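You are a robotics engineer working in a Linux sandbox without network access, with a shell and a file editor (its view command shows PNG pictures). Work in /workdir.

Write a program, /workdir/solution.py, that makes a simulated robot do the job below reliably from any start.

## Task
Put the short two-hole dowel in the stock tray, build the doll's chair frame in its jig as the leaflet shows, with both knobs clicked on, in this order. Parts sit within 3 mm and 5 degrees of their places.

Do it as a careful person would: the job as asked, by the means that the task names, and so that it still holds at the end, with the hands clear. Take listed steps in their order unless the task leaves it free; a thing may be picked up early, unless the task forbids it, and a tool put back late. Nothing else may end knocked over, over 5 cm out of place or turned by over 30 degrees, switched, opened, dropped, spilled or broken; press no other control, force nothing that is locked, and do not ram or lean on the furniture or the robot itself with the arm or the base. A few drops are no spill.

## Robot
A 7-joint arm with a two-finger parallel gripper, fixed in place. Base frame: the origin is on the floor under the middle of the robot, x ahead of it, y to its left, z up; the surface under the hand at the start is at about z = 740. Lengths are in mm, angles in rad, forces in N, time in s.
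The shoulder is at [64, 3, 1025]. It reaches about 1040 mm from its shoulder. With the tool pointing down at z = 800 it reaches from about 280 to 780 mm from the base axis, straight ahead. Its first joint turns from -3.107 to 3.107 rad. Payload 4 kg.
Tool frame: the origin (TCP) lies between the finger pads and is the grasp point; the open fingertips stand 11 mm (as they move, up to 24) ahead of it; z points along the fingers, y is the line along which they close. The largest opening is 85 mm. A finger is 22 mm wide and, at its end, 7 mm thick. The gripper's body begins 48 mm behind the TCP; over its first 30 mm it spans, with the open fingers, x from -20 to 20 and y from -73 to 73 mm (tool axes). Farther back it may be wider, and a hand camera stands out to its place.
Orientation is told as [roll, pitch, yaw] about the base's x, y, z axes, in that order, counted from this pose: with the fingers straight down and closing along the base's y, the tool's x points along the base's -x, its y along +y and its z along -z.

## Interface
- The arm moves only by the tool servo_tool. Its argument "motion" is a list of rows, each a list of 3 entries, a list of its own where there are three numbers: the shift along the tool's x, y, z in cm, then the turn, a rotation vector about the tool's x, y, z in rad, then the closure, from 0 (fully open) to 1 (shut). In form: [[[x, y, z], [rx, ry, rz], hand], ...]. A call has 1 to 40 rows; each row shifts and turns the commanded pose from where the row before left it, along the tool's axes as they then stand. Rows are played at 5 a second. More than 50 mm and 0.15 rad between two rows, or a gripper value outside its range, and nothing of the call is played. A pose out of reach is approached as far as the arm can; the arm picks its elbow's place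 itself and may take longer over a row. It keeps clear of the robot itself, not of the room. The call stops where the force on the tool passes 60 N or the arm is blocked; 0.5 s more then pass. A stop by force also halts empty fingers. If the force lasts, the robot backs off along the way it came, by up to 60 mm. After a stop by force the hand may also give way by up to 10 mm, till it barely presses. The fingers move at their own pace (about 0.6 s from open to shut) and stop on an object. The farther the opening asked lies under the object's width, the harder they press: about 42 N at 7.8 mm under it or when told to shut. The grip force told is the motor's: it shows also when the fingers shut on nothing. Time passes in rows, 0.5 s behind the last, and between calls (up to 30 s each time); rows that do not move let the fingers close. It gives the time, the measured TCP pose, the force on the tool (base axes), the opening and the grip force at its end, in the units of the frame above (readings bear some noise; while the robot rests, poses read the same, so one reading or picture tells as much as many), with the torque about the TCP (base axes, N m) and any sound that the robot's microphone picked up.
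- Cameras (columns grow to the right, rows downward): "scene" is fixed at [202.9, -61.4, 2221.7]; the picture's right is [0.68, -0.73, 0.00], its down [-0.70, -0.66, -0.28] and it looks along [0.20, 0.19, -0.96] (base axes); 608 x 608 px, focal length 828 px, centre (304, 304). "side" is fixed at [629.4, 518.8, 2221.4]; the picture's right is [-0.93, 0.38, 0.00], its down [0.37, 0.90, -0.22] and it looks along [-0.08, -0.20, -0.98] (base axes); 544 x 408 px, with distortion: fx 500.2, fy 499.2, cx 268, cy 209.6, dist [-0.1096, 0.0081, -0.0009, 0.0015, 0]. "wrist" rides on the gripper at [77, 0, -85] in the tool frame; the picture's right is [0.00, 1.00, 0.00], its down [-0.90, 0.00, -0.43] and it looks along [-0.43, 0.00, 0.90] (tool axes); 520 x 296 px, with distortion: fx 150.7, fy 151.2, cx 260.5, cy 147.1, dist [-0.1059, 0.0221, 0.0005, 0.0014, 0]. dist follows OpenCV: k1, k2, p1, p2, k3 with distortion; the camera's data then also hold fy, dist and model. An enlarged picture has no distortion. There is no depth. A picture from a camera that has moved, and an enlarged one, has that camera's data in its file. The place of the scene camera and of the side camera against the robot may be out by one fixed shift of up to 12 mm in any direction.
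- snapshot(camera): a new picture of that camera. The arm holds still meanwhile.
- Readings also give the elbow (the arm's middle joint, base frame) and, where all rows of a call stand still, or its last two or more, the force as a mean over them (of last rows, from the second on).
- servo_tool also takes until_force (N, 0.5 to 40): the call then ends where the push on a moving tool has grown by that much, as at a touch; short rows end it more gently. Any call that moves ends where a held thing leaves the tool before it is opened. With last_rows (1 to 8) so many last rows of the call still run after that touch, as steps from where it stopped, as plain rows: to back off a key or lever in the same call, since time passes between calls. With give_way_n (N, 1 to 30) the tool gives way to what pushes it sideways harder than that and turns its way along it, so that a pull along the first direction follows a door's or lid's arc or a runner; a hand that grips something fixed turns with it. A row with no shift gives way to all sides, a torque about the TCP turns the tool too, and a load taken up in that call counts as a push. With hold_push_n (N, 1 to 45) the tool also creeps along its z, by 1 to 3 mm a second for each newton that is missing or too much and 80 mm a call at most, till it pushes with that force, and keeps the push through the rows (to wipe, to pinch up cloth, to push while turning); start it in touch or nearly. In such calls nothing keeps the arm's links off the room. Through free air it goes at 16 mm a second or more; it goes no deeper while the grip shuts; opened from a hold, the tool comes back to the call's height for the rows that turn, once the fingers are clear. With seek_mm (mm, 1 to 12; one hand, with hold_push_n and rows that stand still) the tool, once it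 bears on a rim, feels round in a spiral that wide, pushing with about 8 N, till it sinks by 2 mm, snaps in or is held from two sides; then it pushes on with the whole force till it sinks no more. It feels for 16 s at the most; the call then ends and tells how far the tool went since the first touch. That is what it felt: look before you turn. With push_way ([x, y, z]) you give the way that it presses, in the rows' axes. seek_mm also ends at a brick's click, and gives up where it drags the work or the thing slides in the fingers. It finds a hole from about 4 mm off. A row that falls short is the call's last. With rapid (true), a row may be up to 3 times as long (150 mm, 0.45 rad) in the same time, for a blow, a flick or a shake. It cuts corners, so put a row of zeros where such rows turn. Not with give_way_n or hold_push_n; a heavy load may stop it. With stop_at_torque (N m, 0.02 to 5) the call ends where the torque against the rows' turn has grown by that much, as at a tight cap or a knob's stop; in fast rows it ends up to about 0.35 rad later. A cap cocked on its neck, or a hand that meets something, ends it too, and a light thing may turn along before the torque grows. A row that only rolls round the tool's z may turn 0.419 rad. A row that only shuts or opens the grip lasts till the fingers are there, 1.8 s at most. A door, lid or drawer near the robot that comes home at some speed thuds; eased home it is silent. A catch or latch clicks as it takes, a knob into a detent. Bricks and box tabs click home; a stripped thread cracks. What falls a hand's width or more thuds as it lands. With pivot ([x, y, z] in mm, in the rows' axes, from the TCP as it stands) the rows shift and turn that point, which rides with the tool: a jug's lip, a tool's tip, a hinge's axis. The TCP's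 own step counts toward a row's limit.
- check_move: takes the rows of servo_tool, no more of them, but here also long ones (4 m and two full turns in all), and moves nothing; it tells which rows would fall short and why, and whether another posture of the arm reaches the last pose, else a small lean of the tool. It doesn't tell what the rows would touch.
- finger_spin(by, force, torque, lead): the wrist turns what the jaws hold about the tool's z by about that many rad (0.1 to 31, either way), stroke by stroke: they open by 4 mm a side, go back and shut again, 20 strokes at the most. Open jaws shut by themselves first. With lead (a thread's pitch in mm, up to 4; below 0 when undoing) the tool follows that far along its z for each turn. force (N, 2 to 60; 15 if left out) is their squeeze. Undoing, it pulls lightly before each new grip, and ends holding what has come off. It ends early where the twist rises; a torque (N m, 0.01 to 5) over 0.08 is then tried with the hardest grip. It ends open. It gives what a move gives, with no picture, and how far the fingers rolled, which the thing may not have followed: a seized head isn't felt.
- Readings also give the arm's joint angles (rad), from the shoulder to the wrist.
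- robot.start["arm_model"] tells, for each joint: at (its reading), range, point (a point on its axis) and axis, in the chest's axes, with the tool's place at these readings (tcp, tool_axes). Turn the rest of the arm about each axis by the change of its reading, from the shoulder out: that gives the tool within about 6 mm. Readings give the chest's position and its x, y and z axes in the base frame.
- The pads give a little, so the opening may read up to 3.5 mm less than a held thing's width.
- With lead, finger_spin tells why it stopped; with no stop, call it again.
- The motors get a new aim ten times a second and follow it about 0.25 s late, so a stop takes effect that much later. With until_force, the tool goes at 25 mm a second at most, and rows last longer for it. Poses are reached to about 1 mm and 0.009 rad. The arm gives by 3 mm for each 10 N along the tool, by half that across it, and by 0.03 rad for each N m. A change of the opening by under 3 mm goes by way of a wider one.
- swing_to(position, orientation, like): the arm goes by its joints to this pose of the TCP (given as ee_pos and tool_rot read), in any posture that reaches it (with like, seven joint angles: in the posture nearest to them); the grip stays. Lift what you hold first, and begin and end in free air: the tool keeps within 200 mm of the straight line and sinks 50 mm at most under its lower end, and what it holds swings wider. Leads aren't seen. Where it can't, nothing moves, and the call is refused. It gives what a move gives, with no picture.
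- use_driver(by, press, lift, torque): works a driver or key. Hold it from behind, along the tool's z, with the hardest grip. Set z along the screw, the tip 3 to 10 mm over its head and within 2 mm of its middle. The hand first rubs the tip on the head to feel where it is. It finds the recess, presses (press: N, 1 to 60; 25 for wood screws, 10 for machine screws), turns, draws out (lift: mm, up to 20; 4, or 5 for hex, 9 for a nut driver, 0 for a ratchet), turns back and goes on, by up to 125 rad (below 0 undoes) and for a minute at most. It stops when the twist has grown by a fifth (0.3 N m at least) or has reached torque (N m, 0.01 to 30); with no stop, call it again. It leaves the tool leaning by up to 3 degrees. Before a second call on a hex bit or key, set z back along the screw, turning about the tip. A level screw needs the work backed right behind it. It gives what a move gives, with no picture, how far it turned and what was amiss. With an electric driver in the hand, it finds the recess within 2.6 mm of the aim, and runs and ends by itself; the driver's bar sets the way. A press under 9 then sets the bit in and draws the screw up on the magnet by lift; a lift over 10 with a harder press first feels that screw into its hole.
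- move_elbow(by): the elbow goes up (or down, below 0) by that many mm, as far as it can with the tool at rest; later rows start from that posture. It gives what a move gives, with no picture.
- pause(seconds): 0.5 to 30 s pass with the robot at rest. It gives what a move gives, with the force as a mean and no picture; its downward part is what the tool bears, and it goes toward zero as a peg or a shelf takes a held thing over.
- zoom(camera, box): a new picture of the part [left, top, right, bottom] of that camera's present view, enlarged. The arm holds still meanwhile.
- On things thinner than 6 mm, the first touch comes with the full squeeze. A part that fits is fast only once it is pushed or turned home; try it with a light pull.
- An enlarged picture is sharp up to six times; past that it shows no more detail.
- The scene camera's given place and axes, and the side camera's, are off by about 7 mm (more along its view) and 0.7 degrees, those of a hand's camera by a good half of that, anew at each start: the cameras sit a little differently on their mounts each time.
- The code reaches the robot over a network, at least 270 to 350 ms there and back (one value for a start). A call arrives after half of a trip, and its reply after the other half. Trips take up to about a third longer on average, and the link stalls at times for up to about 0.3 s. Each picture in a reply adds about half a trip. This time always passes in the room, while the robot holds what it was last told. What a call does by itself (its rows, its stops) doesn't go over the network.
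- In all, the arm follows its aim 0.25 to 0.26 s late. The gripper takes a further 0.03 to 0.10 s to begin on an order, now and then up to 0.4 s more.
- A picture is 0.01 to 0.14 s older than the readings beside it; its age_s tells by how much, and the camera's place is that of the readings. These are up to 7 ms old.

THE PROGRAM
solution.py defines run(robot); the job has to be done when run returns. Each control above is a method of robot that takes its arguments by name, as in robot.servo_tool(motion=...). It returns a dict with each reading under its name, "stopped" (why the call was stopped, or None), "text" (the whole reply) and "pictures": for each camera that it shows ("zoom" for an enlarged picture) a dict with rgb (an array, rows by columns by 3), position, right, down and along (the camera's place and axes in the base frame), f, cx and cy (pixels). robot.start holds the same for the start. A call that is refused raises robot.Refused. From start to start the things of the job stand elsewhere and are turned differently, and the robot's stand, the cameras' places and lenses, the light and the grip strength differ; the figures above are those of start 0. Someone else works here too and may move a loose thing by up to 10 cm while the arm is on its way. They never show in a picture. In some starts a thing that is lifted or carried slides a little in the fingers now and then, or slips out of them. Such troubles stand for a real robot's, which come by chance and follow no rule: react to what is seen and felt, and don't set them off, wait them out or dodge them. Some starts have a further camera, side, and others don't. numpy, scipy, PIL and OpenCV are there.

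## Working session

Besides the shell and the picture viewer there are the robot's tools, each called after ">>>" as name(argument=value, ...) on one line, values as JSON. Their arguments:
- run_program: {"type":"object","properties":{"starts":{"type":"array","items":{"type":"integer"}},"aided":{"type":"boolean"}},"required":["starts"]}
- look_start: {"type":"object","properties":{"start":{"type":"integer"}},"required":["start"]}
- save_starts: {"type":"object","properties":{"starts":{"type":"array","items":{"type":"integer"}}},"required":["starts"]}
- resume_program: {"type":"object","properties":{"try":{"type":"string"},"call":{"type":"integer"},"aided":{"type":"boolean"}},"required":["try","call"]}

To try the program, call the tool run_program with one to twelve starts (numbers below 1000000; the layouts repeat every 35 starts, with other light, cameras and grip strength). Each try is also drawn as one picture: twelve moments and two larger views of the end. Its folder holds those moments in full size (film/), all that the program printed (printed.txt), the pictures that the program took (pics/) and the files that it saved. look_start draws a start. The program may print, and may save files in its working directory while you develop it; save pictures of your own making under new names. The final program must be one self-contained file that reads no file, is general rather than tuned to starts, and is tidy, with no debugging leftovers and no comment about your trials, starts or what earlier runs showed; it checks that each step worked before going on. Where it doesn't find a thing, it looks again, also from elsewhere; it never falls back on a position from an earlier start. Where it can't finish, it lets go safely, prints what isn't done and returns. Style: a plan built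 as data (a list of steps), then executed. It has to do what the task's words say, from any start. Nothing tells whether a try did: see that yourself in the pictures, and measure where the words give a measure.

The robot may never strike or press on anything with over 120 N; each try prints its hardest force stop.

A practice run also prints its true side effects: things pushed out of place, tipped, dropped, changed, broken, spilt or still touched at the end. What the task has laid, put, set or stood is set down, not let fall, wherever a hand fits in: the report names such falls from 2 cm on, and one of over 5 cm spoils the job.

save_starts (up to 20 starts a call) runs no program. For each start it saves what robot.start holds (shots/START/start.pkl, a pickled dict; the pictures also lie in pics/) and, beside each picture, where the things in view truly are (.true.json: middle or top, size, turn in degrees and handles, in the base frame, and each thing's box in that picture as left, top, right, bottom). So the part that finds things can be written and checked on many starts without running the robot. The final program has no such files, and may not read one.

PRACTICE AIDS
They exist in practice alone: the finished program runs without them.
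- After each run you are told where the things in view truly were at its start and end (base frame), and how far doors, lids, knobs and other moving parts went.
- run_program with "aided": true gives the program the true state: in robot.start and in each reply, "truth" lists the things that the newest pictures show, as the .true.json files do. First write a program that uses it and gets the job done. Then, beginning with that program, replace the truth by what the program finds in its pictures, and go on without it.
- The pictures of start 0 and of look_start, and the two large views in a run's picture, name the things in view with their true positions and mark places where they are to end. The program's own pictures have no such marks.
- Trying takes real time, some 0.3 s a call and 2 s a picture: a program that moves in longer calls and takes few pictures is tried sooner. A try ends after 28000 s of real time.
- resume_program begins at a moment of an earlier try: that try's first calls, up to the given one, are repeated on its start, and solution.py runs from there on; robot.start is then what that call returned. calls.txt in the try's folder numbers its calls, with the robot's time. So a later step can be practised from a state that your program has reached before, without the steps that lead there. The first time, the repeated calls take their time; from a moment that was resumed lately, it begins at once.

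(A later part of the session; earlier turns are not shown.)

```bash
cd /workdir; cat src/40_shapes.py; sed -n 1,330p src/50_vision.py
```

```text
# ---------------------------------------------------------------- what the things look like

TABLE_Z = 740.0
TABLE_DEPTH = (660.0, 740.0)
SOCKET_X = 88.0
OUTER_HOLE_X = 119.0
JIG_HALF, JIG_HEIGHT = (124.8, 35.0), 26.0
SOCKET_FLOOR = 6.0
RAIL_RADIUS, RAIL_HALF = 12.5, 140.0
ROD_RADIUS, ROD_HALF, ROD_FOOT = 6.0, 101.0, 26.0
BORE_RADIUS = 6.6
KNOB_RADIUS, KNOB_BORE = 11.0, 12.0
RACK_TOP = 12.0
TRAY_HALF, TRAY_HEIGHT, TRAY_FLOOR, TRAY_WALL = (165.0, 40.0), 30.0, 5.0, 7.0
CIRCLE = np.linspace(0, 2 * np.pi, 48, endpoint=False)


@dataclass(eq=False)
class Shape:
    """A thing in its own axes. Round things have their axis along z."""
    name: str
    colour: str
    hulls: list  # convex pieces, each as its corner points
    marks: list = field(default_factory=list)  # (closed curve, the way it faces, +1 if bright inside)
    radius: float = 0.0
    half: float = 0.0

    @property
    def least_width(self):
        return 2 * min(self.radius, self.half)


def ring(radius, z, x=0.0, y=0.0):
    return np.column_stack([x + radius * np.cos(CIRCLE), y + radius * np.sin(CIRCLE), np.full(len(CIRCLE), z)])


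def turned(radius, low, high, bevel=0.0):
    return np.vstack([ring(radius - bevel, low), ring(radius, low + bevel),
                      ring(radius, high - bevel), ring(radius - bevel, high)])


def corners(low, high):
    return np.array(list(product(*zip(low, high))), float)


def rounded(low, high, radius):
    ball = np.array([way for way in product((-1, 0, 1), repeat=3) if any(way)])
    return (corners(np.add(low, radius), np.subtract(high, radius))[:, None] + radius * unit(ball)).reshape(-1, 3)


def bore_mouths(half, radius=BORE_RADIUS):
    return [(ring(radius, side * half), side * UP, -1) for side in (1, -1)]


def cross_holes(places):
    """The mouths of holes drilled along x through a rail."""
    y, z = BORE_RADIUS * np.cos(CIRCLE), BORE_RADIUS * np.sin(CIRCLE)
    return [(np.column_stack([side * np.sqrt(RAIL_RADIUS ** 2 - y * y), y, z + end * place]),
             np.array([side, 0, 0]), -1) for place in places for end in (1, -1) for side in (1, -1)]


def bead(name, colour):
    barrel = np.vstack([ring(13 - 3.9 * z * z, 11 * z) for z in np.linspace(-1, 1, 11)])
    return Shape(name, colour, [barrel], bore_mouths(11), 13, 11)


BAR = Shape("rail or dowel", "pale", [turned(RAIL_RADIUS, -RAIL_HALF, RAIL_HALF, 1)], [], RAIL_RADIUS, RAIL_HALF)
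RAIL = replace(BAR, name="rail", marks=cross_holes([SOCKET_X, OUTER_HOLE_X]))
DOWEL = replace(BAR, name="dowel", marks=cross_holes([SOCKET_X]))
ROD = Shape("rod", "pale", [turned(KNOB_RADIUS, -ROD_HALF, ROD_FOOT - ROD_HALF, 1.5),
                            turned(ROD_RADIUS, ROD_FOOT - ROD_HALF, ROD_HALF, 1.5)], [], ROD_RADIUS, ROD_HALF)
ROD_TIP = Shape("rod's tip", "pale", [turned(ROD_RADIUS, 2 * ROD_HALF - 35, 2 * ROD_HALF, 1.5)])
ORANGE_BEAD, GREEN_BEAD = bead("orange bead", "orange"), bead("green bead", "green")
SLEEVE = Shape("sleeve", "pale", [turned(12, -34, 34, 0.5)], bore_mouths(34, 6.8), 12, 34)
KNOB = Shape("knob", "pale", [turned(KNOB_RADIUS, -12, 12, 1.6)], bore_mouths(12)[1:], KNOB_RADIUS, 12)
JIG = Shape("jig", "brown", [corners((-JIG_HALF[0], -JIG_HALF[1], 0), (*JIG_HALF, JIG_HEIGHT))],
            [(ring(11.25, JIG_HEIGHT, x), UP, -1) for x in (-SOCKET_X, SOCKET_X)]
            + [(ring(4.2, JIG_HEIGHT, x, y), UP, 1) for x in (-50, 50) for y in (-22, 22)])
TRAY = Shape("tray", "teal", [rounded((-TRAY_HALF[0], -TRAY_HALF[1], 0), (*TRAY_HALF, TRAY_HEIGHT), 4)])
RACK = Shape("rack", "ochre", [corners((x - 7, -124, 0), (x + 7, 124, 17)) for x in (-55, 55)]
             + [corners((-48, -6, 0), (48, 6, 6))])
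LEAFLET = Shape("leaflet", "pale", [np.array([(x, y, z) for x in (-210, 210)
                                              for y, z in ((0, 0), (153, 265), (193, 0))], float)])


@dataclass(eq=False)
class Thing:
    shape: Shape
    pose: Pose
    fixed: bool = False  # built in, or put away

    def solids(self):
        if self.shape.radius:
            return [Drum(self.pose, length(hull[:, :2]).max(), hull[:, 2].min(), hull[:, 2].max())
                    for hull in self.shape.hulls]
        if self.shape is TRAY:
            x, y = TRAY_HALF
            return [Block.box(self.pose, low, high) for low, high in (
                ((-x, -y, 0), (x, y, TRAY_FLOOR)),
                ((-x, -y, 0), (x, TRAY_WALL - y, TRAY_HEIGHT)), ((-x, y - TRAY_WALL, 0), (x, y, TRAY_HEIGHT)),
                ((-x, -y, 0), (TRAY_WALL - x, y, TRAY_HEIGHT)), ((x - TRAY_WALL, -y, 0), (x, y, TRAY_HEIGHT)))]
        blocks = [Block.box(self.pose, hull.min(0), hull.max(0)) for hull in self.shape.hulls]
        if self.shape is LEAFLET:
            return [blocks[0].cut(self.pose.p, self.pose.R @ unit([0, -265, 153]))]
        return blocks

    def distance(self, points):
        return np.min([solid.distance(points) for solid in self.solids()], axis=0)

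    def skin(self):
        """Balls (x, y, z, radius) that fill a round thing."""
        return np.array([(*self.pose.place((0, 0, z)), drum.radius + 1) for drum in self.solids()
                         for z in np.arange(drum.low + drum.radius, drum.high, drum.radius).clip(
                             max=drum.high - 0.8 * drum.radius)])


# ---------------------------------------------------------------- pictures

NEAREST = 15.0  # what is nearer to the camera is left out


def ramp(value, zero, one):
    return np.clip((value - zero) / (one - zero), 0, 1)


class View:
    """An undistorted picture, the camera's pose (right, down, along) and what the hand hides."""

    def __init__(self, picture, tool, opening, mount):
        self.rgb, self.tool, self.opening = picture["rgb"], tool, opening
        self.f, self.centre = picture["f"], np.array([picture["cx"], picture["cy"]]) - 0.5
        self.light = cv2.GaussianBlur(self.rgb.astype(np.float32) + 8, (0, 0), 0.6)
        self.colours = {}
        self.mount_camera(mount)

    def mount_camera(self, mount):
        self.camera = self.tool @ mount
        hulls = [corners(*box) for box in finger_boxes(self.opening) + [((-20, -73, -100), (20, 73, -55))]]
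        hulls += [np.vstack([hulls[knuckle], corners((-14, 20 * side, -60), (14, 73 * side, -52))])
                  for knuckle, side in ((2, 1), (5, -1))]
        self.hidden = self.cover([self.tool.place(hull) for hull in hulls], 1.0)

    def project(self, points):
        local = self.camera.local(points)
        return self.f * local[..., :2] / np.maximum(local[..., 2:], 1) + self.centre

    def depth(self, points):
        return self.camera.local(points)[..., 2]

    def ahead(self, hull):
        """Points that span the part of a convex solid which is in front of the camera."""
        depth = self.depth(hull) - NEAREST
        front, back = depth > 0, depth <= 0
        share = depth[front, None] / (depth[front, None] - depth[back])
        cuts = hull[front, None] + share[..., None] * (hull[back] - hull[front, None])
        return np.vstack([hull[front], cuts.reshape(-1, 3)])

    def cover(self, hulls, margin):
        """The pixels that these convex solids cover, widened by the margin in mm."""
        mask = np.zeros(self.rgb.shape[:2], np.uint8)
        for hull in filter(len, map(self.ahead, hulls)):
            outline = cv2.convexHull(self.project(hull).clip(-3e4, 3e4).round().astype(np.int32))
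            cv2.fillConvexPoly(mask, outline, 1)
            cv2.polylines(mask, [outline], True, 1, int(min(1 + 2 * margin * self.f / self.depth(hull).max(), 60)))
        return mask

    def read(self, image, pixels, outside=0.0):
        grid = np.asarray(pixels, np.float32).clip(-9, 9999).reshape(-1, pixels.shape[-2], 2)
        values = cv2.remap(image, grid, None, cv2.INTER_LINEAR, borderValue=(outside,) * 4)
        return values.reshape(pixels.shape[:-1] + image.shape[2:])

    def sees(self, pixels, hidden):
        return self.read(np.float32(hidden), pixels, outside=1.0) < 0.01

    def learn_colours(self, table_points, hidden):
        """Sorts the pixels by how their colour differs from the table's."""
        pixels = self.project(table_points)
        logs = np.log(self.light - 4)
        samples = self.read(logs, pixels)[self.sees(pixels, hidden)]
        samples = samples[length(np.diff(samples)) < 0.22]  # the table is grey
        if len(samples) < 30:
            raise Trouble("the table is not in the picture")
        brightness = samples.mean(1)
        relative = logs - np.median(samples[brightness < np.percentile(brightness, 25) + 0.3], axis=0)
        red, green, blue = np.moveaxis(relative, -1, 0)
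        warm, yellow, light = red - green, green - blue, relative.max(-1)
        self.colours = {
            "dark": ramp(light, 0.5, 0.3) * ramp(np.hypot(warm, yellow), 0.24, 0.16),
            "pale": ramp(light, 0.3, 0.6) * ramp(warm, 0.27, 0.19) * ramp(warm, -0.2, -0.1) * ramp(yellow, 0.42, 0.3),
            "brown": ramp(warm, 0.14, 0.2) * ramp(warm, 0.55, 0.45) * ramp(yellow - warm, 0.12, 0.04),
            "ochre": ramp(yellow, 0.18, 0.26) * ramp(warm, 0.05, 0.12) * ramp(yellow - warm, 0, 0.06),
            "orange": ramp(warm, 0.3, 0.45) * ramp(yellow, 0.15, 0.3),
            "green": ramp(warm, 0, -0.12) * ramp(yellow, 0.1, 0.22),
            "teal": ramp(warm, -0.2, -0.35) * ramp(yellow, 0.2, 0.1)}


# ---------------------------------------------------------------- measuring: fitting outlines to edges

def along_polygon(points, pixels, size, most):
    """Evenly spread points of a closed polygon in a picture of this size, with its outward normals."""
    sides = np.roll(pixels, -1, 0) - pixels
    sizes = np.maximum(length(sides), 1e-6)
    run = np.append(0, np.cumsum(sizes))
    count = int(max(run[-1] / 3, 16))
    wanted = (np.arange(count) + 0.5) / count * run[-1]
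    index = np.searchsorted(run, wanted) - 1
    share = ((wanted - run[index]) / sizes[index])[:, None]
    shown = np.flatnonzero((np.abs((pixels[index] + share * sides[index]) / size - 0.5) < 0.5).all(1))
    shown = shown[np.linspace(0, len(shown) - 1, min(len(shown), most)).astype(int)]
    index, share = index[shown], share[shown]
    area = np.sum(pixels[:, 0] * sides[:, 1] - pixels[:, 1] * sides[:, 0])
    normals = np.sign(area) * sides[index, ::-1] * [1, -1] / sizes[index, None]
    return points[index], np.roll(points, -1, 0)[index], share, normals


def outline(view, shape, pose):
    """Points of the shape's visible edges in its own axes, their normals and their polarity."""
    def picture_of(curve):
        return view.project(pose.place(curve)).astype(np.float32)

    def sampled(curve, polarity, most):
        a, b, share, normals = along_polygon(curve, picture_of(curve), view.rgb.shape[1::-1], most)
        weight = share * view.depth(pose.place(a))[:, None]
        points = a + (b - a) * weight / (weight + (1 - share) * view.depth(pose.place(b))[:, None])
        return np.column_stack([points, normals, np.full(len(points), polarity)])

    def inside(samples, curves, margin):
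        return np.array([any(cv2.pointPolygonTest(polygon, tuple(pixel), True) >= margin for polygon in curves)
                         for pixel in picture_of(samples[:, :3])], bool)

    hulls = [pose.local(view.ahead(pose.place(hull))) for hull in shape.hulls]
    rims = [hull[cv2.convexHull(picture_of(hull), returnPoints=False)[:, 0]] for hull in hulls if len(hull) > 3]
    found = [np.zeros((0, 6))]
    for rim in rims:
        samples = sampled(rim, 0, 240)
        found.append(samples[~inside(samples, [picture_of(other) for other in rims if other is not rim], -1)])
    eye = pose.local(view.camera.p)
    marks = [(curve, unit(eye - curve.mean(0)) @ facing, polarity) for curve, facing, polarity in shape.marks
             if view.depth(pose.place(curve)).min() > NEAREST]
    near = [picture_of(curve) for curve, facing, _ in marks if facing > 0.45]
    for curve, facing, polarity in marks:
        if facing > 0.45:
            found.append(sampled(curve, polarity, 60))
        elif facing < -0.85 and near:  # a bore's far mouth shows through the near one
            samples = sampled(curve, 0, 60)
            found.append(samples[inside(samples, near, 4)])
    found = np.vstack(found)
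    return found[:, :3], found[:, 3:5], found[:, 5]


def edges(view, shape, pose, reach, hidden):
    """The outline's points and normals, and the nearest edges: place, distinctness, +1 if bright inside."""
    points, normals, polarity = outline(view, shape, pose)
    if not len(points):
        return points, normals, normals, polarity, polarity
    pixels = view.project(pose.place(points))
    span = max(2.0, reach * view.f / np.median(view.depth(pose.place(points))))
    offsets = np.arange(-np.ceil(2 * span) - 2, np.ceil(2 * span) + 3) / 2
    scans = pixels[:, None] + offsets[:, None] * normals[:, None]
    free = view.sees(scans, hidden)
    if shape in (TRAY, RACK):
        tones = view.read(3 * view.colours[shape.colour], scans)[..., None]
    else:
        tones = view.read(view.light, scans, outside=128.0)
        tones /= 2 * np.sqrt(tones.mean((1, 2), keepdims=True))
        tones += 1.5 * (tones - tones.mean(2, keepdims=True))  # differences of hue count for more
    change = tones[:, 2:] - tones[:, :-2]
    strength = length(change) * (free[:, 2:] & free[:, :-2])
    darkens = change.sum(-1) < 0
    strength *= np.where(polarity[:, None] == 0, np.where(darkens, 1, 0.6), darkens == (polarity[:, None] > 0))
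    before, here, after = strength[:, :-2], strength[:, 1:-1], strength[:, 2:]
    score = here * (here >= before) * (here > after) * np.exp(-0.5 * (offsets[2:-2] / span) ** 2)
    pick = np.arange(len(points)), score.argmax(1)
    bend = np.minimum(before[pick] + after[pick] - 2 * here[pick], -1e-6)
    shift = offsets[2:-2][pick[1]] + 0.25 * ((before[pick] - after[pick]) / bend).clip(-1, 1)
    middle = len(offsets) // 2
    seen = free[:, middle - 3:middle + 4].all(1)
    return (points[seen], normals[seen], (pixels + shift[:, None] * normals)[seen],
            ramp(score[pick], 0.3, 1.2)[seen], np.where(darkens[:, 1:-1][pick], 1.0, -1.0)[seen])


@dataclass
class Fit:
    pose: Pose
    support: float  # the share of the visible outline that lies on edges
    count: int

    @property
    def clear(self):
        return self.support > 0.7 and self.count > 80


def fit(views, shape, pose, spread, reach=6.0, axes=np.eye(3), hidden=None):
    """Moves the shape until its outline lies on the pictures' edges.

    spread: how far it may be expected to shift along and turn about the columns of axes.
    What is bright may also look swollen in each view, by a fraction of a pixel.
    """
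    hidden = hidden or [view.hidden for view in views]
    swells = [np.hypot(0.5, 0.2 * view.f / length(pose.p - view.camera.p)) for view in views]
    spread = np.append(np.maximum(spread, 1e-5), swells)
    moved = np.zeros(len(spread))
    for window in np.geomspace(reach, min(reach, 0.7), 6):
        found = [edges(view, shape, pose, window, mask) for view, mask in zip(views, hidden)]
        if sum(len(points) for points, *_ in found) < 10:
            return Fit(pose, 0.0, 0)
        for _ in range(3):
            rows, misses, weights, agree = [], [], [], []
            for number, (view, (points, normals, targets, distinct, bright)) in enumerate(zip(views, found)):
                world = pose.place(points)
                local = view.camera.local(world)
                scale = view.f / local[:, 2]
                push = np.column_stack([normals, -np.sum(normals * local[:, :2], 1) / local[:, 2]])
                push = scale[:, None] * push @ view.camera.R.T
                swell = bright[:, None] * np.eye(len(views))[number]
                miss = np.sum(normals * (targets - view.project(world)), 1) - swell @ moved[6:]
                tolerance = np.maximum(0.35 * window * scale, 0.8)
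                rows.append(np.hstack([push @ axes, np.cross(world - pose.p, push) @ axes, swell]))
                misses.append(miss)
                weights.append(distinct / (1 + (miss / tolerance) ** 2) ** 2 / (2 * tolerance) ** 2)
                agree.append((distinct > 0.3) & (np.abs(miss) < np.maximum(0.7 * scale, 1.3)))
            rows, misses, weights = np.vstack(rows), np.concatenate(misses), np.concatenate(weights)
            step = np.linalg.solve(rows.T * weights @ rows + np.diag(spread ** -2),
                                   rows.T * weights @ misses - moved / spread ** 2)
            moved += step
            pose = Pose(pose.p + axes @ step[:3], turn(axes @ step[3:6]) @ pose.R)
    agree = np.concatenate(agree)
    return Fit(pose, agree.mean(), len(agree))


# ---------------------------------------------------------------- finding: searching maps of the table

@dataclass
class Table:
    pose: Pose  # its middle, with x to the right and y away from the robot
    half: np.ndarray

    def grid(self, height, cell):
        x, y = np.meshgrid(*(np.arange(-h, h, cell) for h in self.half))
        return self.pose.place(np.stack([x, y, np.full(x.shape, height)], -1))

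    def around(self, point, half):
        return Table(Pose(np.append(point[:2], self.pose.p[2]), self.pose.R), np.array([half, half], float))

    def carries(self, points, margin):
        return (np.abs(self.pose.local(points)[..., :2]) < self.half - margin).all(-1)

    def off_top(self, view, overhang=0):
        """The pixels that show the walls, or what is more than overhang in front of the table."""
        x, y = self.half
        return 1 - view.cover([self.pose.place(corners((14 - x, -y - overhang, 0), (x - 14, y - 14, 0)))], 0)

    def walls(self):
        """Whatever stands at the table's sides and back, taken as walls."""
        return [half_space(self.pose.place(side * (*self.half, 0)), -self.pose.R @ side)
                for side in np.array([(1, 0, 0), (-1, 0, 0), (0, 1, 0)])]


def colour_map(views, hidden, colour, grid, unseen):
    """How much of the colour the views show at each grid point."""
    total, count = np.zeros(grid.shape[:2]), np.zeros(grid.shape[:2])
    for view, mask in zip(views, hidden):
        pixels = view.project(grid)
        weight = view.sees(pixels, mask) * unit(view.camera.p - grid)[..., 2] ** 2
        total += weight * view.read(view.colours[colour], pixels)
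        count += weight
    return np.float32((total + 1e-6 * unseen) / (count + 1e-6))


def rims(view, grid):
    """Where the table's dark surface ends, going right, back, left and forward from the grid's middle."""
    pixels, band = view.project(grid), 3
    picture = view.read(np.dstack([np.log(view.light), view.colours["dark"]]), pixels)
    seen = view.sees(pixels, view.hidden)
    for quarter in range(4):
        part, known = (np.rot90(image, quarter)[:, len(grid) // 2:] for image in (picture, seen))
        inner, outer = part[:, :-band], part[:, band:]
        step = ramp(length(outer[..., :3] - inner[..., :3]), 0.2, 0.5) * known[:, :-band] * known[:, band:]
        dark_beyond = ndimage.uniform_filter1d(part[..., 3] * known, 16, axis=1, origin=-8)[:, band:]
        yield step * inner[..., 3] * (1 - 0.8 * dark_beyond)


def find_table(views, near, base):
    """The table's top, by the long straight rims round a point on it."""
    cell = 5.0

    def rectangle(azimuth):
        area = Table(Pose(near, frame_on(UP, level(azimuth))), np.array([900.001, 900.001]))
        grid = area.grid(0, cell)
        profiles = np.max([list(rims(view, grid)) for view in views], axis=0).sum(1)
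        profiles[:, :12] = 0
        runs = (np.arange(profiles.shape[1]) + 1.5) * cell
        depths = runs[:, None] + runs
        pairs = (np.sqrt(profiles[1][:, None] + 3) * np.sqrt(profiles[3] + 3)
                 * (depths > TABLE_DEPTH[0]) * (depths < TABLE_DEPTH[1]))
        back, front = runs[list(np.unravel_index(pairs.argmax(), pairs.shape))]
        right, left = runs[profiles[::2].argmax(1)]
        middle = area.pose.place(((right - left) / 2, (back - front) / 2, 0))
        size = np.array([right + left, back + front])
        return profiles[::2].max(1).sum() + 2 * pairs.max(), Table(Pose(middle, area.pose.R), size / 2)

    azimuth = azimuth_of(near - base) - np.pi / 2
    for offsets in (np.arange(-45, 46, 3), np.arange(-2, 2.1, 0.5)):
        azimuth = max(azimuth + offsets * DEG, key=lambda a: rectangle(a)[0])
    return rectangle(azimuth)[1]


def find_leaflet(views, table):
    """The leaflet, by its foot: a straight rim of its width, dark in front and pale behind."""
    cell = 4.0
    grid, hidden = table.grid(0, cell), [view.hidden for view in views]
    pale = colour_map(views, hidden, "pale", grid, 0.0)
    window = Table(Pose(np.zeros(3), table.pose.R), np.array([260.001, 260.001])).grid(0, cell)
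    options = []
    for azimuth in azimuth_of(table.pose.R[:, 0]) + np.arange(-30, 31, 2) * DEG:
        x, y, _ = np.moveaxis(standing(azimuth).local(window), -1, 0)
        board = (np.abs(x) < 210) & (y > 0) & (y < 30)
        border = (np.abs(x) < 240) & (y > -16) & (y < 12) & ~board
        score = cv2.filter2D(pale, -1, np.float32(board / board.sum() - border / border.sum()))
        options.append((score.max(), standing(azimuth).shifted(grid.reshape(-1, 3)[score.argmax()])))
    score, pose = max(options, key=lambda option: option[0])
    return pose if score > 0.4 else None


def find_holes(views, hidden, pose):
    """Tells a rail from the dowel by its holes; returns the shape and its pose with x along them."""
    rolls = np.arange(0, 360, 4) * DEG
    places = np.array([SOCKET_X, -SOCKET_X, OUTER_HOLE_X, -OUTER_HOLE_X])
    spots = np.array([(0, 0), (0.33, 0), (-0.33, 0), (0, 4), (0, -4), (0, 13), (0, -13)])
    angle, z = np.broadcast_arrays(rolls[:, None, None] + spots[:, 0], places[:, None] + spots[:, 1])
    normals = np.stack([np.cos(angle), np.sin(angle), 0 * z], -1)
    points = pose.place(RAIL_RADIUS * normals + z[..., None] * UP)
    total, count = np.zeros(z.shape[:2]), np.zeros(z.shape[:2])
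    for view, mask in zip(views, hidden):
        pixels = view.project(points)
        facing = np.sum(unit(view.camera.p - points) * (normals @ pose.R.T), -1)[..., 0]
        weight = view.sees(pixels, mask).all(-1) * ramp(facing, 0.35, 0.7) * view.f / length(view.camera.p - pose.p)
        tones = view.read(view.light[..., 0], pixels) + 1
        total += weight * (1 - tones[..., :5].mean(-1) / tones[..., 5:].min(-1)).clip(0)
        count += weight
    total, count = (sums.reshape(2, -1, 2, 2).sum((0, 3)) for sums in (total, count))
    inner, outer = (total / (count + 0.1)).T
    best = ndimage.uniform_filter1d(inner + outer, 3, mode="wrap").argmax()
    if inner[best] < 0.2:
        return BAR, pose
```

```bash
cd /workdir; sed -n 331,501p src/50_vision.py; cat src/60_bench.py
```

```text
    return RAIL if outer[best] > 0.4 * inner[best] else DOWEL, Pose(pose.p, pose.R @ turn(rolls[best] * UP))


def lying(azimuth, height):
    """A round thing's pose above a table point, lying along the azimuth with its x axis up."""
    return Pose(height * UP, frame_on(level(azimuth), UP))


def standing(azimuth=0.0, height=0.0):
    return Pose(height * UP, frame_on(UP, level(azimuth)))


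def search(views, hidden, table, shape, stances, heights, count=4):
    """The best places for the shape in any of the stances, judged by level cuts through it."""
    extent = length(np.vstack(shape.hulls)).max()
    cell = 2.0 if extent < 50 else 3.0 if shape.radius else 4.0
    maps = [colour_map(views, hidden, shape.colour, table.grid(height, cell), 0.3) - 0.3 for height in heights]
    size = int((extent + 12) / cell)
    window = Table(Pose(np.zeros(3), table.pose.R), np.array([size * cell] * 2) + 1e-3)
    best, which = np.full(maps[0].shape, -1.0), np.zeros(maps[0].shape, int)
    for number, stance in enumerate(stances):
        cuts = []
        for height, amount in zip(heights, maps):
            inside = ndimage.binary_fill_holes(Thing(shape, stance).distance(window.grid(height, cell)) <= 0)
            gap = ndimage.distance_transform_edt(~inside) * cell
            border = (gap > 3) & (gap < 9)
            kernel = np.float32(inside / inside.sum() - 0.8 * border / border.sum())
            cuts.append(cv2.filter2D(amount, -1, kernel, borderType=cv2.BORDER_CONSTANT))
        score = (np.min(cuts, axis=0) + np.mean(cuts, axis=0)) / 2
        which[score > best] = number
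        best = np.maximum(best, score)
    peaks = np.argwhere((best == ndimage.maximum_filter(best, 15)) & (best > 0.15))
    peaks = peaks[np.argsort(-best[tuple(peaks.T)])][:count]
    places = table.grid(0, cell)
    return [(best[y, x], stances[which[y, x]].shifted(places[y, x])) for y, x in peaks]


def resting_ways(shape):
    """Groups of stances in which the shape may be found, each with the heights to cut it at."""
    half_turn = np.arange(0, 180, 3) * DEG
    if shape in (JIG, TRAY, RACK):
        return [([standing(azimuth) for azimuth in half_turn], [shape.hulls[0][:, 2].max() - 5])]
    if shape.half > 100:
        azimuths = np.arange(0, 360, 3) * DEG if shape is ROD else half_turn
        return [([lying(azimuth, height) for azimuth in azimuths], [height])
                for height in (max(shape.radius, 9), RACK_TOP + shape.radius)]
    ways = [([standing(0, shape.half)], shape.half * np.array([0.5, 1.5]))]
    if shape is SLEEVE:
        ways.append(([lying(azimuth, shape.radius) for azimuth in half_turn[::4]], [shape.radius]))
    return ways


def refit(views, hidden, shape, pose, reach, rise=None):
    """Fits a resting thing that may be off by about reach, and by about rise in height."""
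    rise = reach / 2 if rise is None else rise
    if shape.radius and abs(pose.axis[2]) < 0.9:
        yaw = 0.1 if shape.half > 100 else 0.3
        spread = (rise, reach, reach, yaw, rise / shape.half, 0.2)
        return fit(views, shape, pose, np.array(spread), reach, frame_on(pose.axis, UP), hidden)
    spread = (reach, reach, rise, 0, 0, 0) if shape.radius else (reach, reach, 0, 0, 0, 0.05)
    return fit(views, shape, pose, np.array(spread), reach, np.eye(3), hidden)


def fit_jig(view, poses):
    """The jig's best fit to one view from any of these rough poses, whatever the camera's error."""
    spread = np.array([10, 10, 10, 0.02, 0.02, 0.03])
    return max((fit([view], JIG, pose, spread, reach) for pose in poses for reach in (4, 8, 14)),
               key=lambda option: option.support * option.count)


def fit_held(views, shape, pose):
    """Fits a thing between the pads. It is taken to have slid or swung only if that fits clearly better."""
    tool = views[0].tool
    axes = frame_on(pose.axis, -np.cross(tool.R[:, 1], pose.axis))
    best = fit(views, shape, pose, np.array([0.4, 0.3, 0.6, 0.003, 0.006, 0.08]), 1.5, axes)
    a_little = ([(0, 0, 0), (0, 5, 0), (0, -5, 0), (0, 0, 0.12), (0, 0, -0.12)]
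                + [(slide, 0, 0) for slide in (5, -5, 11, -11, 18, -18)])
    a_lot = product((0, 10, -10), (0,), np.outer(np.arange(0.24, 0.9, 0.12), (1, -1)).ravel())
    for good_enough, changes in ((0.93, a_little), (0.7, a_lot)):
        if best.support > good_enough:
            break
        fits = []
        for slide, sag, swing in changes:
            start = pose.shifted(axes @ (sag, 0, slide)).swung(tool.place(18 * UP), swing * axes[:, 1])
            fits.append(fit(views, shape, start, np.array([2.5, 0.3, 4, 0.003, 0.06, 0.15]), 4,
                            turn(swing * axes[:, 1]) @ axes))
        moved = max(fits, key=lambda found: found.count * (found.support - 0.4))
        best = moved if moved.support > best.support + 0.06 else best
    return best


def colour_share(views, hidden, shape, pose):
    """How much of the shape's visible silhouette has its colour, and that silhouette's area in mm2."""
    amount = seen = 0.0
    for view, mask in zip(views, hidden):
        inside = view.cover([pose.place(hull) for hull in shape.hulls], 0) > mask
        scale = (view.depth(pose.p) / view.f) ** 2
        amount += view.colours[shape.colour][inside].sum() * scale
        seen += inside.sum() * scale
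    return amount / max(seen, 1), seen


def rides_along(before, after, points, hidden):
    """Whether what lay at these points has kept its place in the picture rather than on the table."""
    here, there = before.project(points), after.project(points)
    seen = before.sees(here, hidden) & after.sees(there, hidden)
    riding, resting = (np.abs(after.read(after.light, pixels) - before.read(before.light, here))[seen].sum()
                       for pixels in (here, there))
    return riding < resting


def alternatives(shape, pose):
    """The poses that a rough one may stand for: long parts slid along, short ones tumbled."""
    if shape.half > 100:
        return [pose.shifted(slide * pose.axis) for slide in (0, -12, 12)]
    if not 0 < shape.half < 20:
        return [pose]
    azimuths = np.arange(0, 360 if shape is KNOB else 180, 30) * DEG
    foot = pose.p - shape.half * UP
    return ([pose] + [lying(azimuth, shape.radius).shifted(foot) for azimuth in azimuths]
            + [pose @ END_FOR_END] * (shape is KNOB))


def at_rest(views, hidden, table, shape, pose):
    """The pose made exact in height and lean, if it is nearly that of a thing on the table or the rack."""
    if not shape.radius:
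        return pose
    upright = abs(pose.axis[2]) > 0.9
    rests = [shape.half] if upright else [RACK_TOP + shape.radius] + [shape.radius] * (shape is not ROD)
    for height in table.pose.p[2] + np.array(rests):
        if abs(pose.p[2] - height) + (0 if upright else abs(pose.axis[2]) * shape.half) < 3.5:
            axis = UP * pose.axis if upright else pose.axis * (1 - UP)
            exact = Pose(np.append(pose.p[:2], height), frame_on(axis, pose.R[:, 0]))
            return refit(views, hidden, shape, exact, 3, rise=0).pose
    return pose


def find_jig(views, hidden, table):
    """The jig's rough pose: the first of the places with its colour where its outline fits too, or None."""
    elsewhere = [mask | table.off_top(view) for view, mask in zip(views, hidden)]
    for _, rough in search(views, elsewhere, table, JIG, *resting_ways(JIG)[0]):
        if any(fit_jig(view, [rough]).clear for view in views):
            return rough
    return None


def best_match(views, hidden, table, area, shape, overhang, least):
    """The pose that matches the shape best and better than least, up to overhang beyond the table's front."""
    elsewhere = [mask | table.off_top(view, overhang) for view, mask in zip(views, hidden)]
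    area, best = Table(area.pose, area.half + 20), None
    for stances, heights in resting_ways(shape):
        for score, rough in search(views, elsewhere, area, shape, stances, heights):
            if shape is RACK:  # what lies on it hides too much of it to judge the match
                return refit(views, hidden, shape, rough, 6).pose
            if score + 1 <= least:
                break
            matches = [refit(views, hidden, shape, refit(views, hidden, shape, pose, 9).pose, 4)
                       for pose in alternatives(shape, rough)]
            match = max(matches, key=lambda option: option.count * (option.support - 0.6))
            if (score + match.support > least and match.count > 14 and match.support > 0.6
                    and colour_share(views, hidden, shape, match.pose)[0] > 0.4):
                best, least = match.pose, score + match.support
    return best


def locate(views, hidden, table, area, shape):
    """The shape's pose in an area of the table, or None. What shows against the floor must match more clearly."""
    pose = best_match(views, hidden, table, area, shape, overhang=0, least=1.2)
    if not pose and shape.radius:
        pose = best_match(views, hidden, table, area, shape, overhang=40, least=1.4)
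    return pose and at_rest(views, hidden, table, shape, pose)

# ---------------------------------------------------------------- knowing the bench

WHOLE_PICTURE = (0.0, 0.0, 1.0, 1.0)
PAST_THE_FINGERS = (0.2, 0.0, 0.8, 0.58)
SIGHT = unit([-0.1, 0.0, 1.0])  # in tool axes: the middle of what the camera sees past the fingers
BARS = (BAR, RAIL, DOWEL)
STOCK = ((TRAY, 1), (BAR, 3), (ROD, 2), (RACK, 1), (ORANGE_BEAD, 2), (GREEN_BEAD, 2), (SLEEVE, 2), (KNOB, 2))


class Eye:
    """The hand camera."""

    def __init__(self, robot, arm):
        self.robot, self.arm = robot, arm
        self.lens = robot.start["pictures"]["wrist"]
        self.size = np.array(self.lens["rgb"].shape[1::-1], float)
        axes = frame_on(self.lens["along"], self.lens["right"])
        self.mount = arm.pose.inverse() @ Pose(self.lens["position"], axes)

    def shoot(self, box):
        picture = self.robot.zoom(camera="wrist", box=(np.tile(self.size, 2) * box).tolist())["pictures"]["zoom"]
        return View(picture, self.arm.pose, self.arm.opening, self.mount)

    def close_up(self, points, margin):
        """A picture that takes in the points with a margin in mm round them."""
        local = (self.arm.pose @ self.mount).local(np.reshape(points, (-1, 3)))
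        local[:, 2] = np.maximum(local[:, 2], NEAREST)
        local = (local[:, None] + corners((-margin, -margin, 0), (margin, margin, 0))).reshape(-1, 3)
        flat = local[:, :2] / local[:, 2:]
        square = np.minimum(np.sum(flat ** 2, 1, keepdims=True), 3)
        k1, k2 = self.lens["dist"][:2]
        pixels = flat * (1 + k1 * square + k2 * square ** 2) * self.lens["f"] + (self.lens["cx"], self.lens["cy"])
        low, high = (pixels / self.size).clip(0, 1).min(0), (pixels / self.size).clip(0, 1).max(0)
        half = max((high - low).max() / 2, 1 / 12)
        middle = ((low + high) / 2).clip(half, 1 - half)
        return self.shoot(np.clip([*(middle - half), *(middle + half)], 0, 1))

    def aimed_at(self, target, distance, R):
        return Pose(target - R @ (distance * SIGHT + self.mount.p), R)

    def calibrate(self, sightings):
        """Finds the camera's true place on the hand, and the jig's, from where each view shows the jig."""
        jig = standing(azimuth_of(sightings[0][1].R[:, 0])).shifted(sightings[0][1].p)
        found = [(view, edges(view, JIG, pose, 0.7, view.hidden)) for view, pose in sightings]

        def guess(x):
            return self.mount @ Pose(x[:3], turn(x[3:6])), Pose(jig.p + x[6:9], turn(x[9] * UP) @ jig.R)

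        def misses(x):
            mount, pose = guess(x)
            result = []
            for view, (points, normals, targets, distinct, _) in found:
                view.camera = view.tool @ mount
                result.append(distinct * np.sum(normals * (targets - view.project(pose.place(points))), 1))
            return np.concatenate(result + [x[:6] / (8, 8, 8, 0.015, 0.015, 0.015)])

        rough = least_squares(misses, np.zeros(10), x_scale="jac").x
        self.mount, pose = guess(least_squares(misses, rough, loss="soft_l1", f_scale=0.3, x_scale="jac").x)
        return pose


@dataclass
class Way:
    """A pose that the arm can take, the posture for it and what it costs."""
    pose: Pose
    posture: np.ndarray
    cost: float


class Bench:
    """The table and what is on it, and the arm's way round it."""

    def __init__(self, robot):
        self.arm = Arm(robot)
        self.eye = Eye(robot, self.arm)
        self.scene = robot.start["pictures"]["scene"]
        self.table = self.jig = None
        self.things = []
        self.load = None  # the thing in the fingers, with its pose in tool axes
        self.headroom = TABLE_Z + 200  # what has not been seen is taken to reach this high

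    def loose(self, *shapes):
        return [thing for thing in self.things if thing.shape in shapes and not thing.fixed]

    def solids(self, *ignored):
        return (self.table.walls() if self.table else []) + [
            solid for thing in self.things if thing not in ignored for solid in thing.solids()]

    def travel(self, ways):
        """Goes by the cheapest of the ways that has a clear route, and returns it; None if there is none."""
        skin = np.vstack([hand_skin(self.arm.opening)] + ([self.load.skin()] if self.load else []))
        solids = self.solids() + [half_space(self.headroom * UP, UP)]
        if self.arm.room(self.arm.q[None], skin, solids)[0] < 10:
            self.arm.edge_away(skin, solids)
        ways = sorted(ways, key=lambda way: way.cost + EFFORT * self.arm.effort(way.posture))
        for way in islice((way for way in ways if self.arm.room(way.posture[None], skin, solids)[0] > 7), 40):
            route = self.arm.route(way.posture, skin, solids)
            if route and self.arm.swing(route, way.pose):
                return way
        return None

    def go_to_one_of(self, poses, costs):
        p, R = np.array([[pose.p] for pose in poses]), np.array([[pose.R] for pose in poses])
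        ways = [Way(poses[index], q[0], costs[index] + cost) for index, q, cost in self.arm.postures(p, R)]
        if not self.travel(ways):
            raise Trouble("there is no clear way to go")
        self.arm.rest()

    def look_from(self, target, distance, slant=0.0, azimuth=None):
        """Brings the camera to look at the target, about as far and as tilted as asked."""
        poses, costs = [], []
        for heading, tilt, stretch in product(np.arange(-180, 180, 15) * DEG, np.arange(-15, 61, 15) * DEG,
                                              (1, 1.25, 1.6)):
            poses.append(self.eye.aimed_at(target, distance * stretch, hand_frame(heading, tilt)))
            astray = 0 if azimuth is None else angle_between(level(heading), level(azimuth))
            costs.append(5 * abs(tilt - slant) + 4 * (stretch - 1) + 1.5 * astray)
        self.go_to_one_of(poses, costs)

    def look_at_frame(self, slant):
        """Brings the camera over the jig, with the jig lying across the picture."""
        across, middle = azimuth_of(self.jig.pose.R[:, 1]), self.jig.pose.place(2 * ROD_HALF * UP)
        choices = list(product((0, np.pi), (0, -25 * DEG, 25 * DEG), (0, 15 * DEG)))
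        self.go_to_one_of([self.eye.aimed_at(middle, 195, hand_frame(across + half_turn + swerve, slant + tilt))
                           for half_turn, swerve, tilt in choices],
                          [1.4 * abs(swerve) + 1.2 * tilt for _, swerve, tilt in choices])

    def coloured(self, view):
        hulls = [thing.pose.place(hull) for thing in self.things for hull in thing.shape.hulls]
        view.learn_colours(self.table.grid(0, 6), view.hidden | view.cover(hulls, 2.0))
        return view

    def masks(self, views, thing=None):
        """What hides or blurs this thing's outline in each view; without a thing, all that is known."""
        def matters(other, hull, view):
            if thing is None:
                return other.shape not in (JIG, TRAY)
            if other.shape in (JIG, TRAY, LEAFLET):
                return other.distance(np.linspace(view.camera.p, thing.pose.p, 100)).min() < 6
            same_wood = thing.shape is KNOB and other.shape is RAIL
            return same_wood or hull[:, 2].max() > thing.pose.p[2] + 5

        others = [(other, other.pose.place(hull)) for other in self.things if other is not thing
                  for hull in other.shape.hulls]
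        carried = [self.load.pose.place(hull) for hull in self.load.shape.hulls] if self.load else []
        return [view.hidden | view.cover([hull for other, hull in others if matters(other, hull, view)]
                                         + [view.tool.place(hull) for hull in carried], 1.0) for view in views]

    def survey(self):
        """Finds everything on the table, and calibrates the camera on the way."""
        views = self.find_bearings() + self.jig_views() + self.table_views()
        self.calibrate(views)
        self.table = find_table(views, np.append(self.table.pose.p[:2], self.jig.pose.p[2]), self.arm.kin.shoulder)
        leaflet = self.loose(LEAFLET)[0]
        leaflet.pose = find_leaflet(views, self.table) or leaflet.pose
        self.take_stock(views, self.table)
        self.headroom = self.table.pose.p[2] + 55

    def find_bearings(self):
        """Finds table, leaflet and jig from high above the place that the scene camera is aimed at."""
        eye, along = self.scene["position"], self.scene["along"]
        near = eye + along * (TABLE_Z - eye[2]) / along[2]
        base = self.arm.kin.shoulder
        outward = azimuth_of(near - base)
        for reach, sideways in ((460, 0), (400, 0.2), (500, -0.2)):
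            views = []
            place = base + reach * level(outward + sideways) + (TABLE_Z + 340 - base[2]) * UP
            for tilt in (0.55, 0.2):
                self.go_to_one_of([Pose(place, hand_frame(outward, tilt))], [0])
                view = self.eye.shoot(WHOLE_PICTURE)
                view.learn_colours(Table(Pose(near, np.eye(3)), np.array([220, 220])).grid(0, 10), view.hidden)
                views.append(view)
            table = find_table(views, near, base)
            for view in views:
                view.learn_colours(table.grid(0, 6), view.hidden)
            leaflet = find_leaflet(views, table)
            self.things = [Thing(LEAFLET, leaflet)] if leaflet else []
            jig = find_jig(views, self.masks(views), table)
            if jig and leaflet and table.half.min() > 300:
                self.table, self.jig = table, Thing(JIG, jig, fixed=True)
                self.things.append(self.jig)
                self.headroom = TABLE_Z + 80
                return views
        raise Trouble("table, leaflet and jig were not found")

    def jig_views(self):
        """Pictures of the jig from above and from two sides."""
        outward = azimuth_of(self.jig.pose.p - self.arm.kin.shoulder)
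        views = []
        for heading, slant, distance in ((0, 0, 200), (-70, 45, 250), (70, 45, 250)):
            self.look_from(self.jig.pose.place(JIG_HEIGHT * UP), distance, slant * DEG, outward + heading * DEG)
            views.append(self.coloured(self.eye.close_up(self.jig.pose.place(JIG.hulls[0]), 15)))
        return views

    def table_views(self, side=0):
        """Pictures that cover the table: from above or, with side 1 or -1, aslant from its left or right."""
        azimuth = azimuth_of(side * self.table.pose.R[:, 0]) if side else None
        views = []
        for x, y in ((-0.62, 0.25), (-0.62, -0.55), (0, -0.55), (0, 0.05), (0.62, 0.2), (0.62, -0.55)):
            target = self.table.pose.place((*(self.table.half * (x, y)), 0))
            self.look_from(target, 340 if side else 380, abs(side) * 25 * DEG, azimuth)
            views.append(self.coloured(self.eye.shoot(PAST_THE_FINGERS)))
        return views

    def views_round(self, place, distance, azimuth=None):
        """Pictures of a place from above and from either side of the azimuth."""
        azimuth = azimuth_of(place - self.arm.kin.shoulder) if azimuth is None else azimuth
        views = []
        for slant, side in ((0, None), (30, 1), (30, -1)):
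            self.look_from(place, distance, slant * DEG, side and azimuth + side * np.pi / 2)
            views.append(self.coloured(self.eye.shoot(PAST_THE_FINGERS)))
        return views

    def calibrate(self, views):
        """Calibrates the camera on all the views that show the jig well."""
        sightings = [(view, self.sight_jig(view)) for view in views]
        sightings = [(view, found.pose) for view, found in sightings if found.clear]
        if len(sightings) < 4:
            raise Trouble("the jig is not clear enough in the pictures to calibrate the camera on")
        self.jig.pose = self.eye.calibrate(sightings)
        for view in views:
            view.mount_camera(self.eye.mount)

    def sight_jig(self, view):
        stances = [standing(azimuth_of(self.jig.pose.R[:, 0]) + change * DEG) for change in range(-4, 5, 2)]
        found = search([view], [view.hidden], self.table.around(self.jig.pose.p, 170), JIG, stances, [24], 1)
        return fit_jig(view, [self.jig.pose] + [pose for _, pose in found])

    def missing(self):
        """The shapes of the things that should be on the table, but whose place is not known."""
        known = [thing.shape for thing in self.things + [self.load] if thing]
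        known = [BAR if shape in BARS else shape for shape in known]
        return [shape for shape, count in STOCK for _ in range(count - known.count(shape))]

    def take_stock(self, views, area):
        """Adds the missing things that the views show in the area."""
        for shape in self.missing():
            pose = locate(views, self.masks(views), self.table, area, shape)
            if pose:
                thing = Thing(shape, pose)
                if shape is BAR:
                    thing.shape, thing.pose = find_holes(views, self.masks(views, thing), pose)
                self.things.append(thing)

    def tell_bars_apart(self):
        for bar in self.loose(BAR):
            views = self.views_round(bar.pose.p, 260, azimuth_of(bar.pose.axis))
            hidden = self.masks(views, bar)
            bar.shape, bar.pose = find_holes(views, hidden, refit(views, hidden, BAR, bar.pose, 9).pose)

    def search_for(self, shape, place=None):
        """Looks for missing things of this shape: round the place, then all over the table from three sides."""
        shape = BAR if shape in BARS else shape
        if place is not None and shape in self.missing():
            area = self.table.around(place, 260)
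            self.take_stock(self.views_round(area.pose.p, 330), area)
        for side in (0, 1, -1):
            if shape in self.missing():
                self.take_stock(self.table_views(side), self.table)

    def find_again(self, things):
        """Forgets where these things were and looks for them."""
        self.things = [thing for thing in self.things if thing not in things]
        for thing in things:
            self.search_for(thing.shape, thing.pose.p)

    def gone_from_view(self, but):
        """The loose things, but for one, that a picture from here shows to have left their places."""
        view = self.coloured(self.eye.shoot(WHOLE_PICTURE))
        gone = []
        for thing in self.loose(TRAY, *BARS, ROD, ORANGE_BEAD, GREEN_BEAD, SLEEVE, KNOB):
            share, seen = colour_share([view], self.masks([view], thing), thing.shape, thing.pose)
            near = length(thing.pose.p - view.camera.p) < 400
            if near and seen > max(2 * thing.shape.radius * thing.shape.half, 250) and share < 0.25:
                gone.append(thing)
        return [thing for thing in gone if thing is not but]

    def measure(self, thing, play=0):
        """Fits a thing to a close picture from here; a lying one may have rolled by play."""
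        view = self.eye.close_up(thing.pose.place(np.vstack(thing.shape.hulls)), 12 + play)
        views = [self.coloured(view) if thing.shape is TRAY else view]
        hidden = self.masks(views, thing)
        starts = [thing.pose.shifted(roll * thing.pose.R[:, 1]) for roll in range(-play, play + 1, 7)]
        return max((refit(views, hidden, thing.shape, start, 4, rise=0.3) for start in starts),
                   key=lambda found: found.support)

    def seen_in_place(self, thing, least_support, play=0):
        """The thing's pose measured anew, if a close picture shows it where it should be."""
        seen = self.measure(thing, play)
        return seen.pose if seen.support > least_support and length(seen.pose.p - thing.pose.p) < 5 + play else None

    def seen_to_be_gone(self, thing):
        """Whether the thing's place is in plain view from here, and the thing is not in it."""
        seen = self.measure(thing)
        return seen.count > 80 and (seen.support < 0.5 or length(seen.pose.p - thing.pose.p) > 5)

    def confirm(self, thing):
        """Makes sure from here that the thing and its neighbours are where they were."""
        gone = self.gone_from_view(but=thing)
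        pose = self.seen_in_place(thing, 0.5 if thing.shape is TRAY else 0.8)
        if not pose:
            gone.insert(0, thing)
        if gone:
            self.find_again(gone)
            raise Trouble("the %s was not where it had been" % gone[0].shape.name)
        if thing.shape is not TRAY:  # the load hides too much of the tray to measure it better than before
            thing.pose = pose
```

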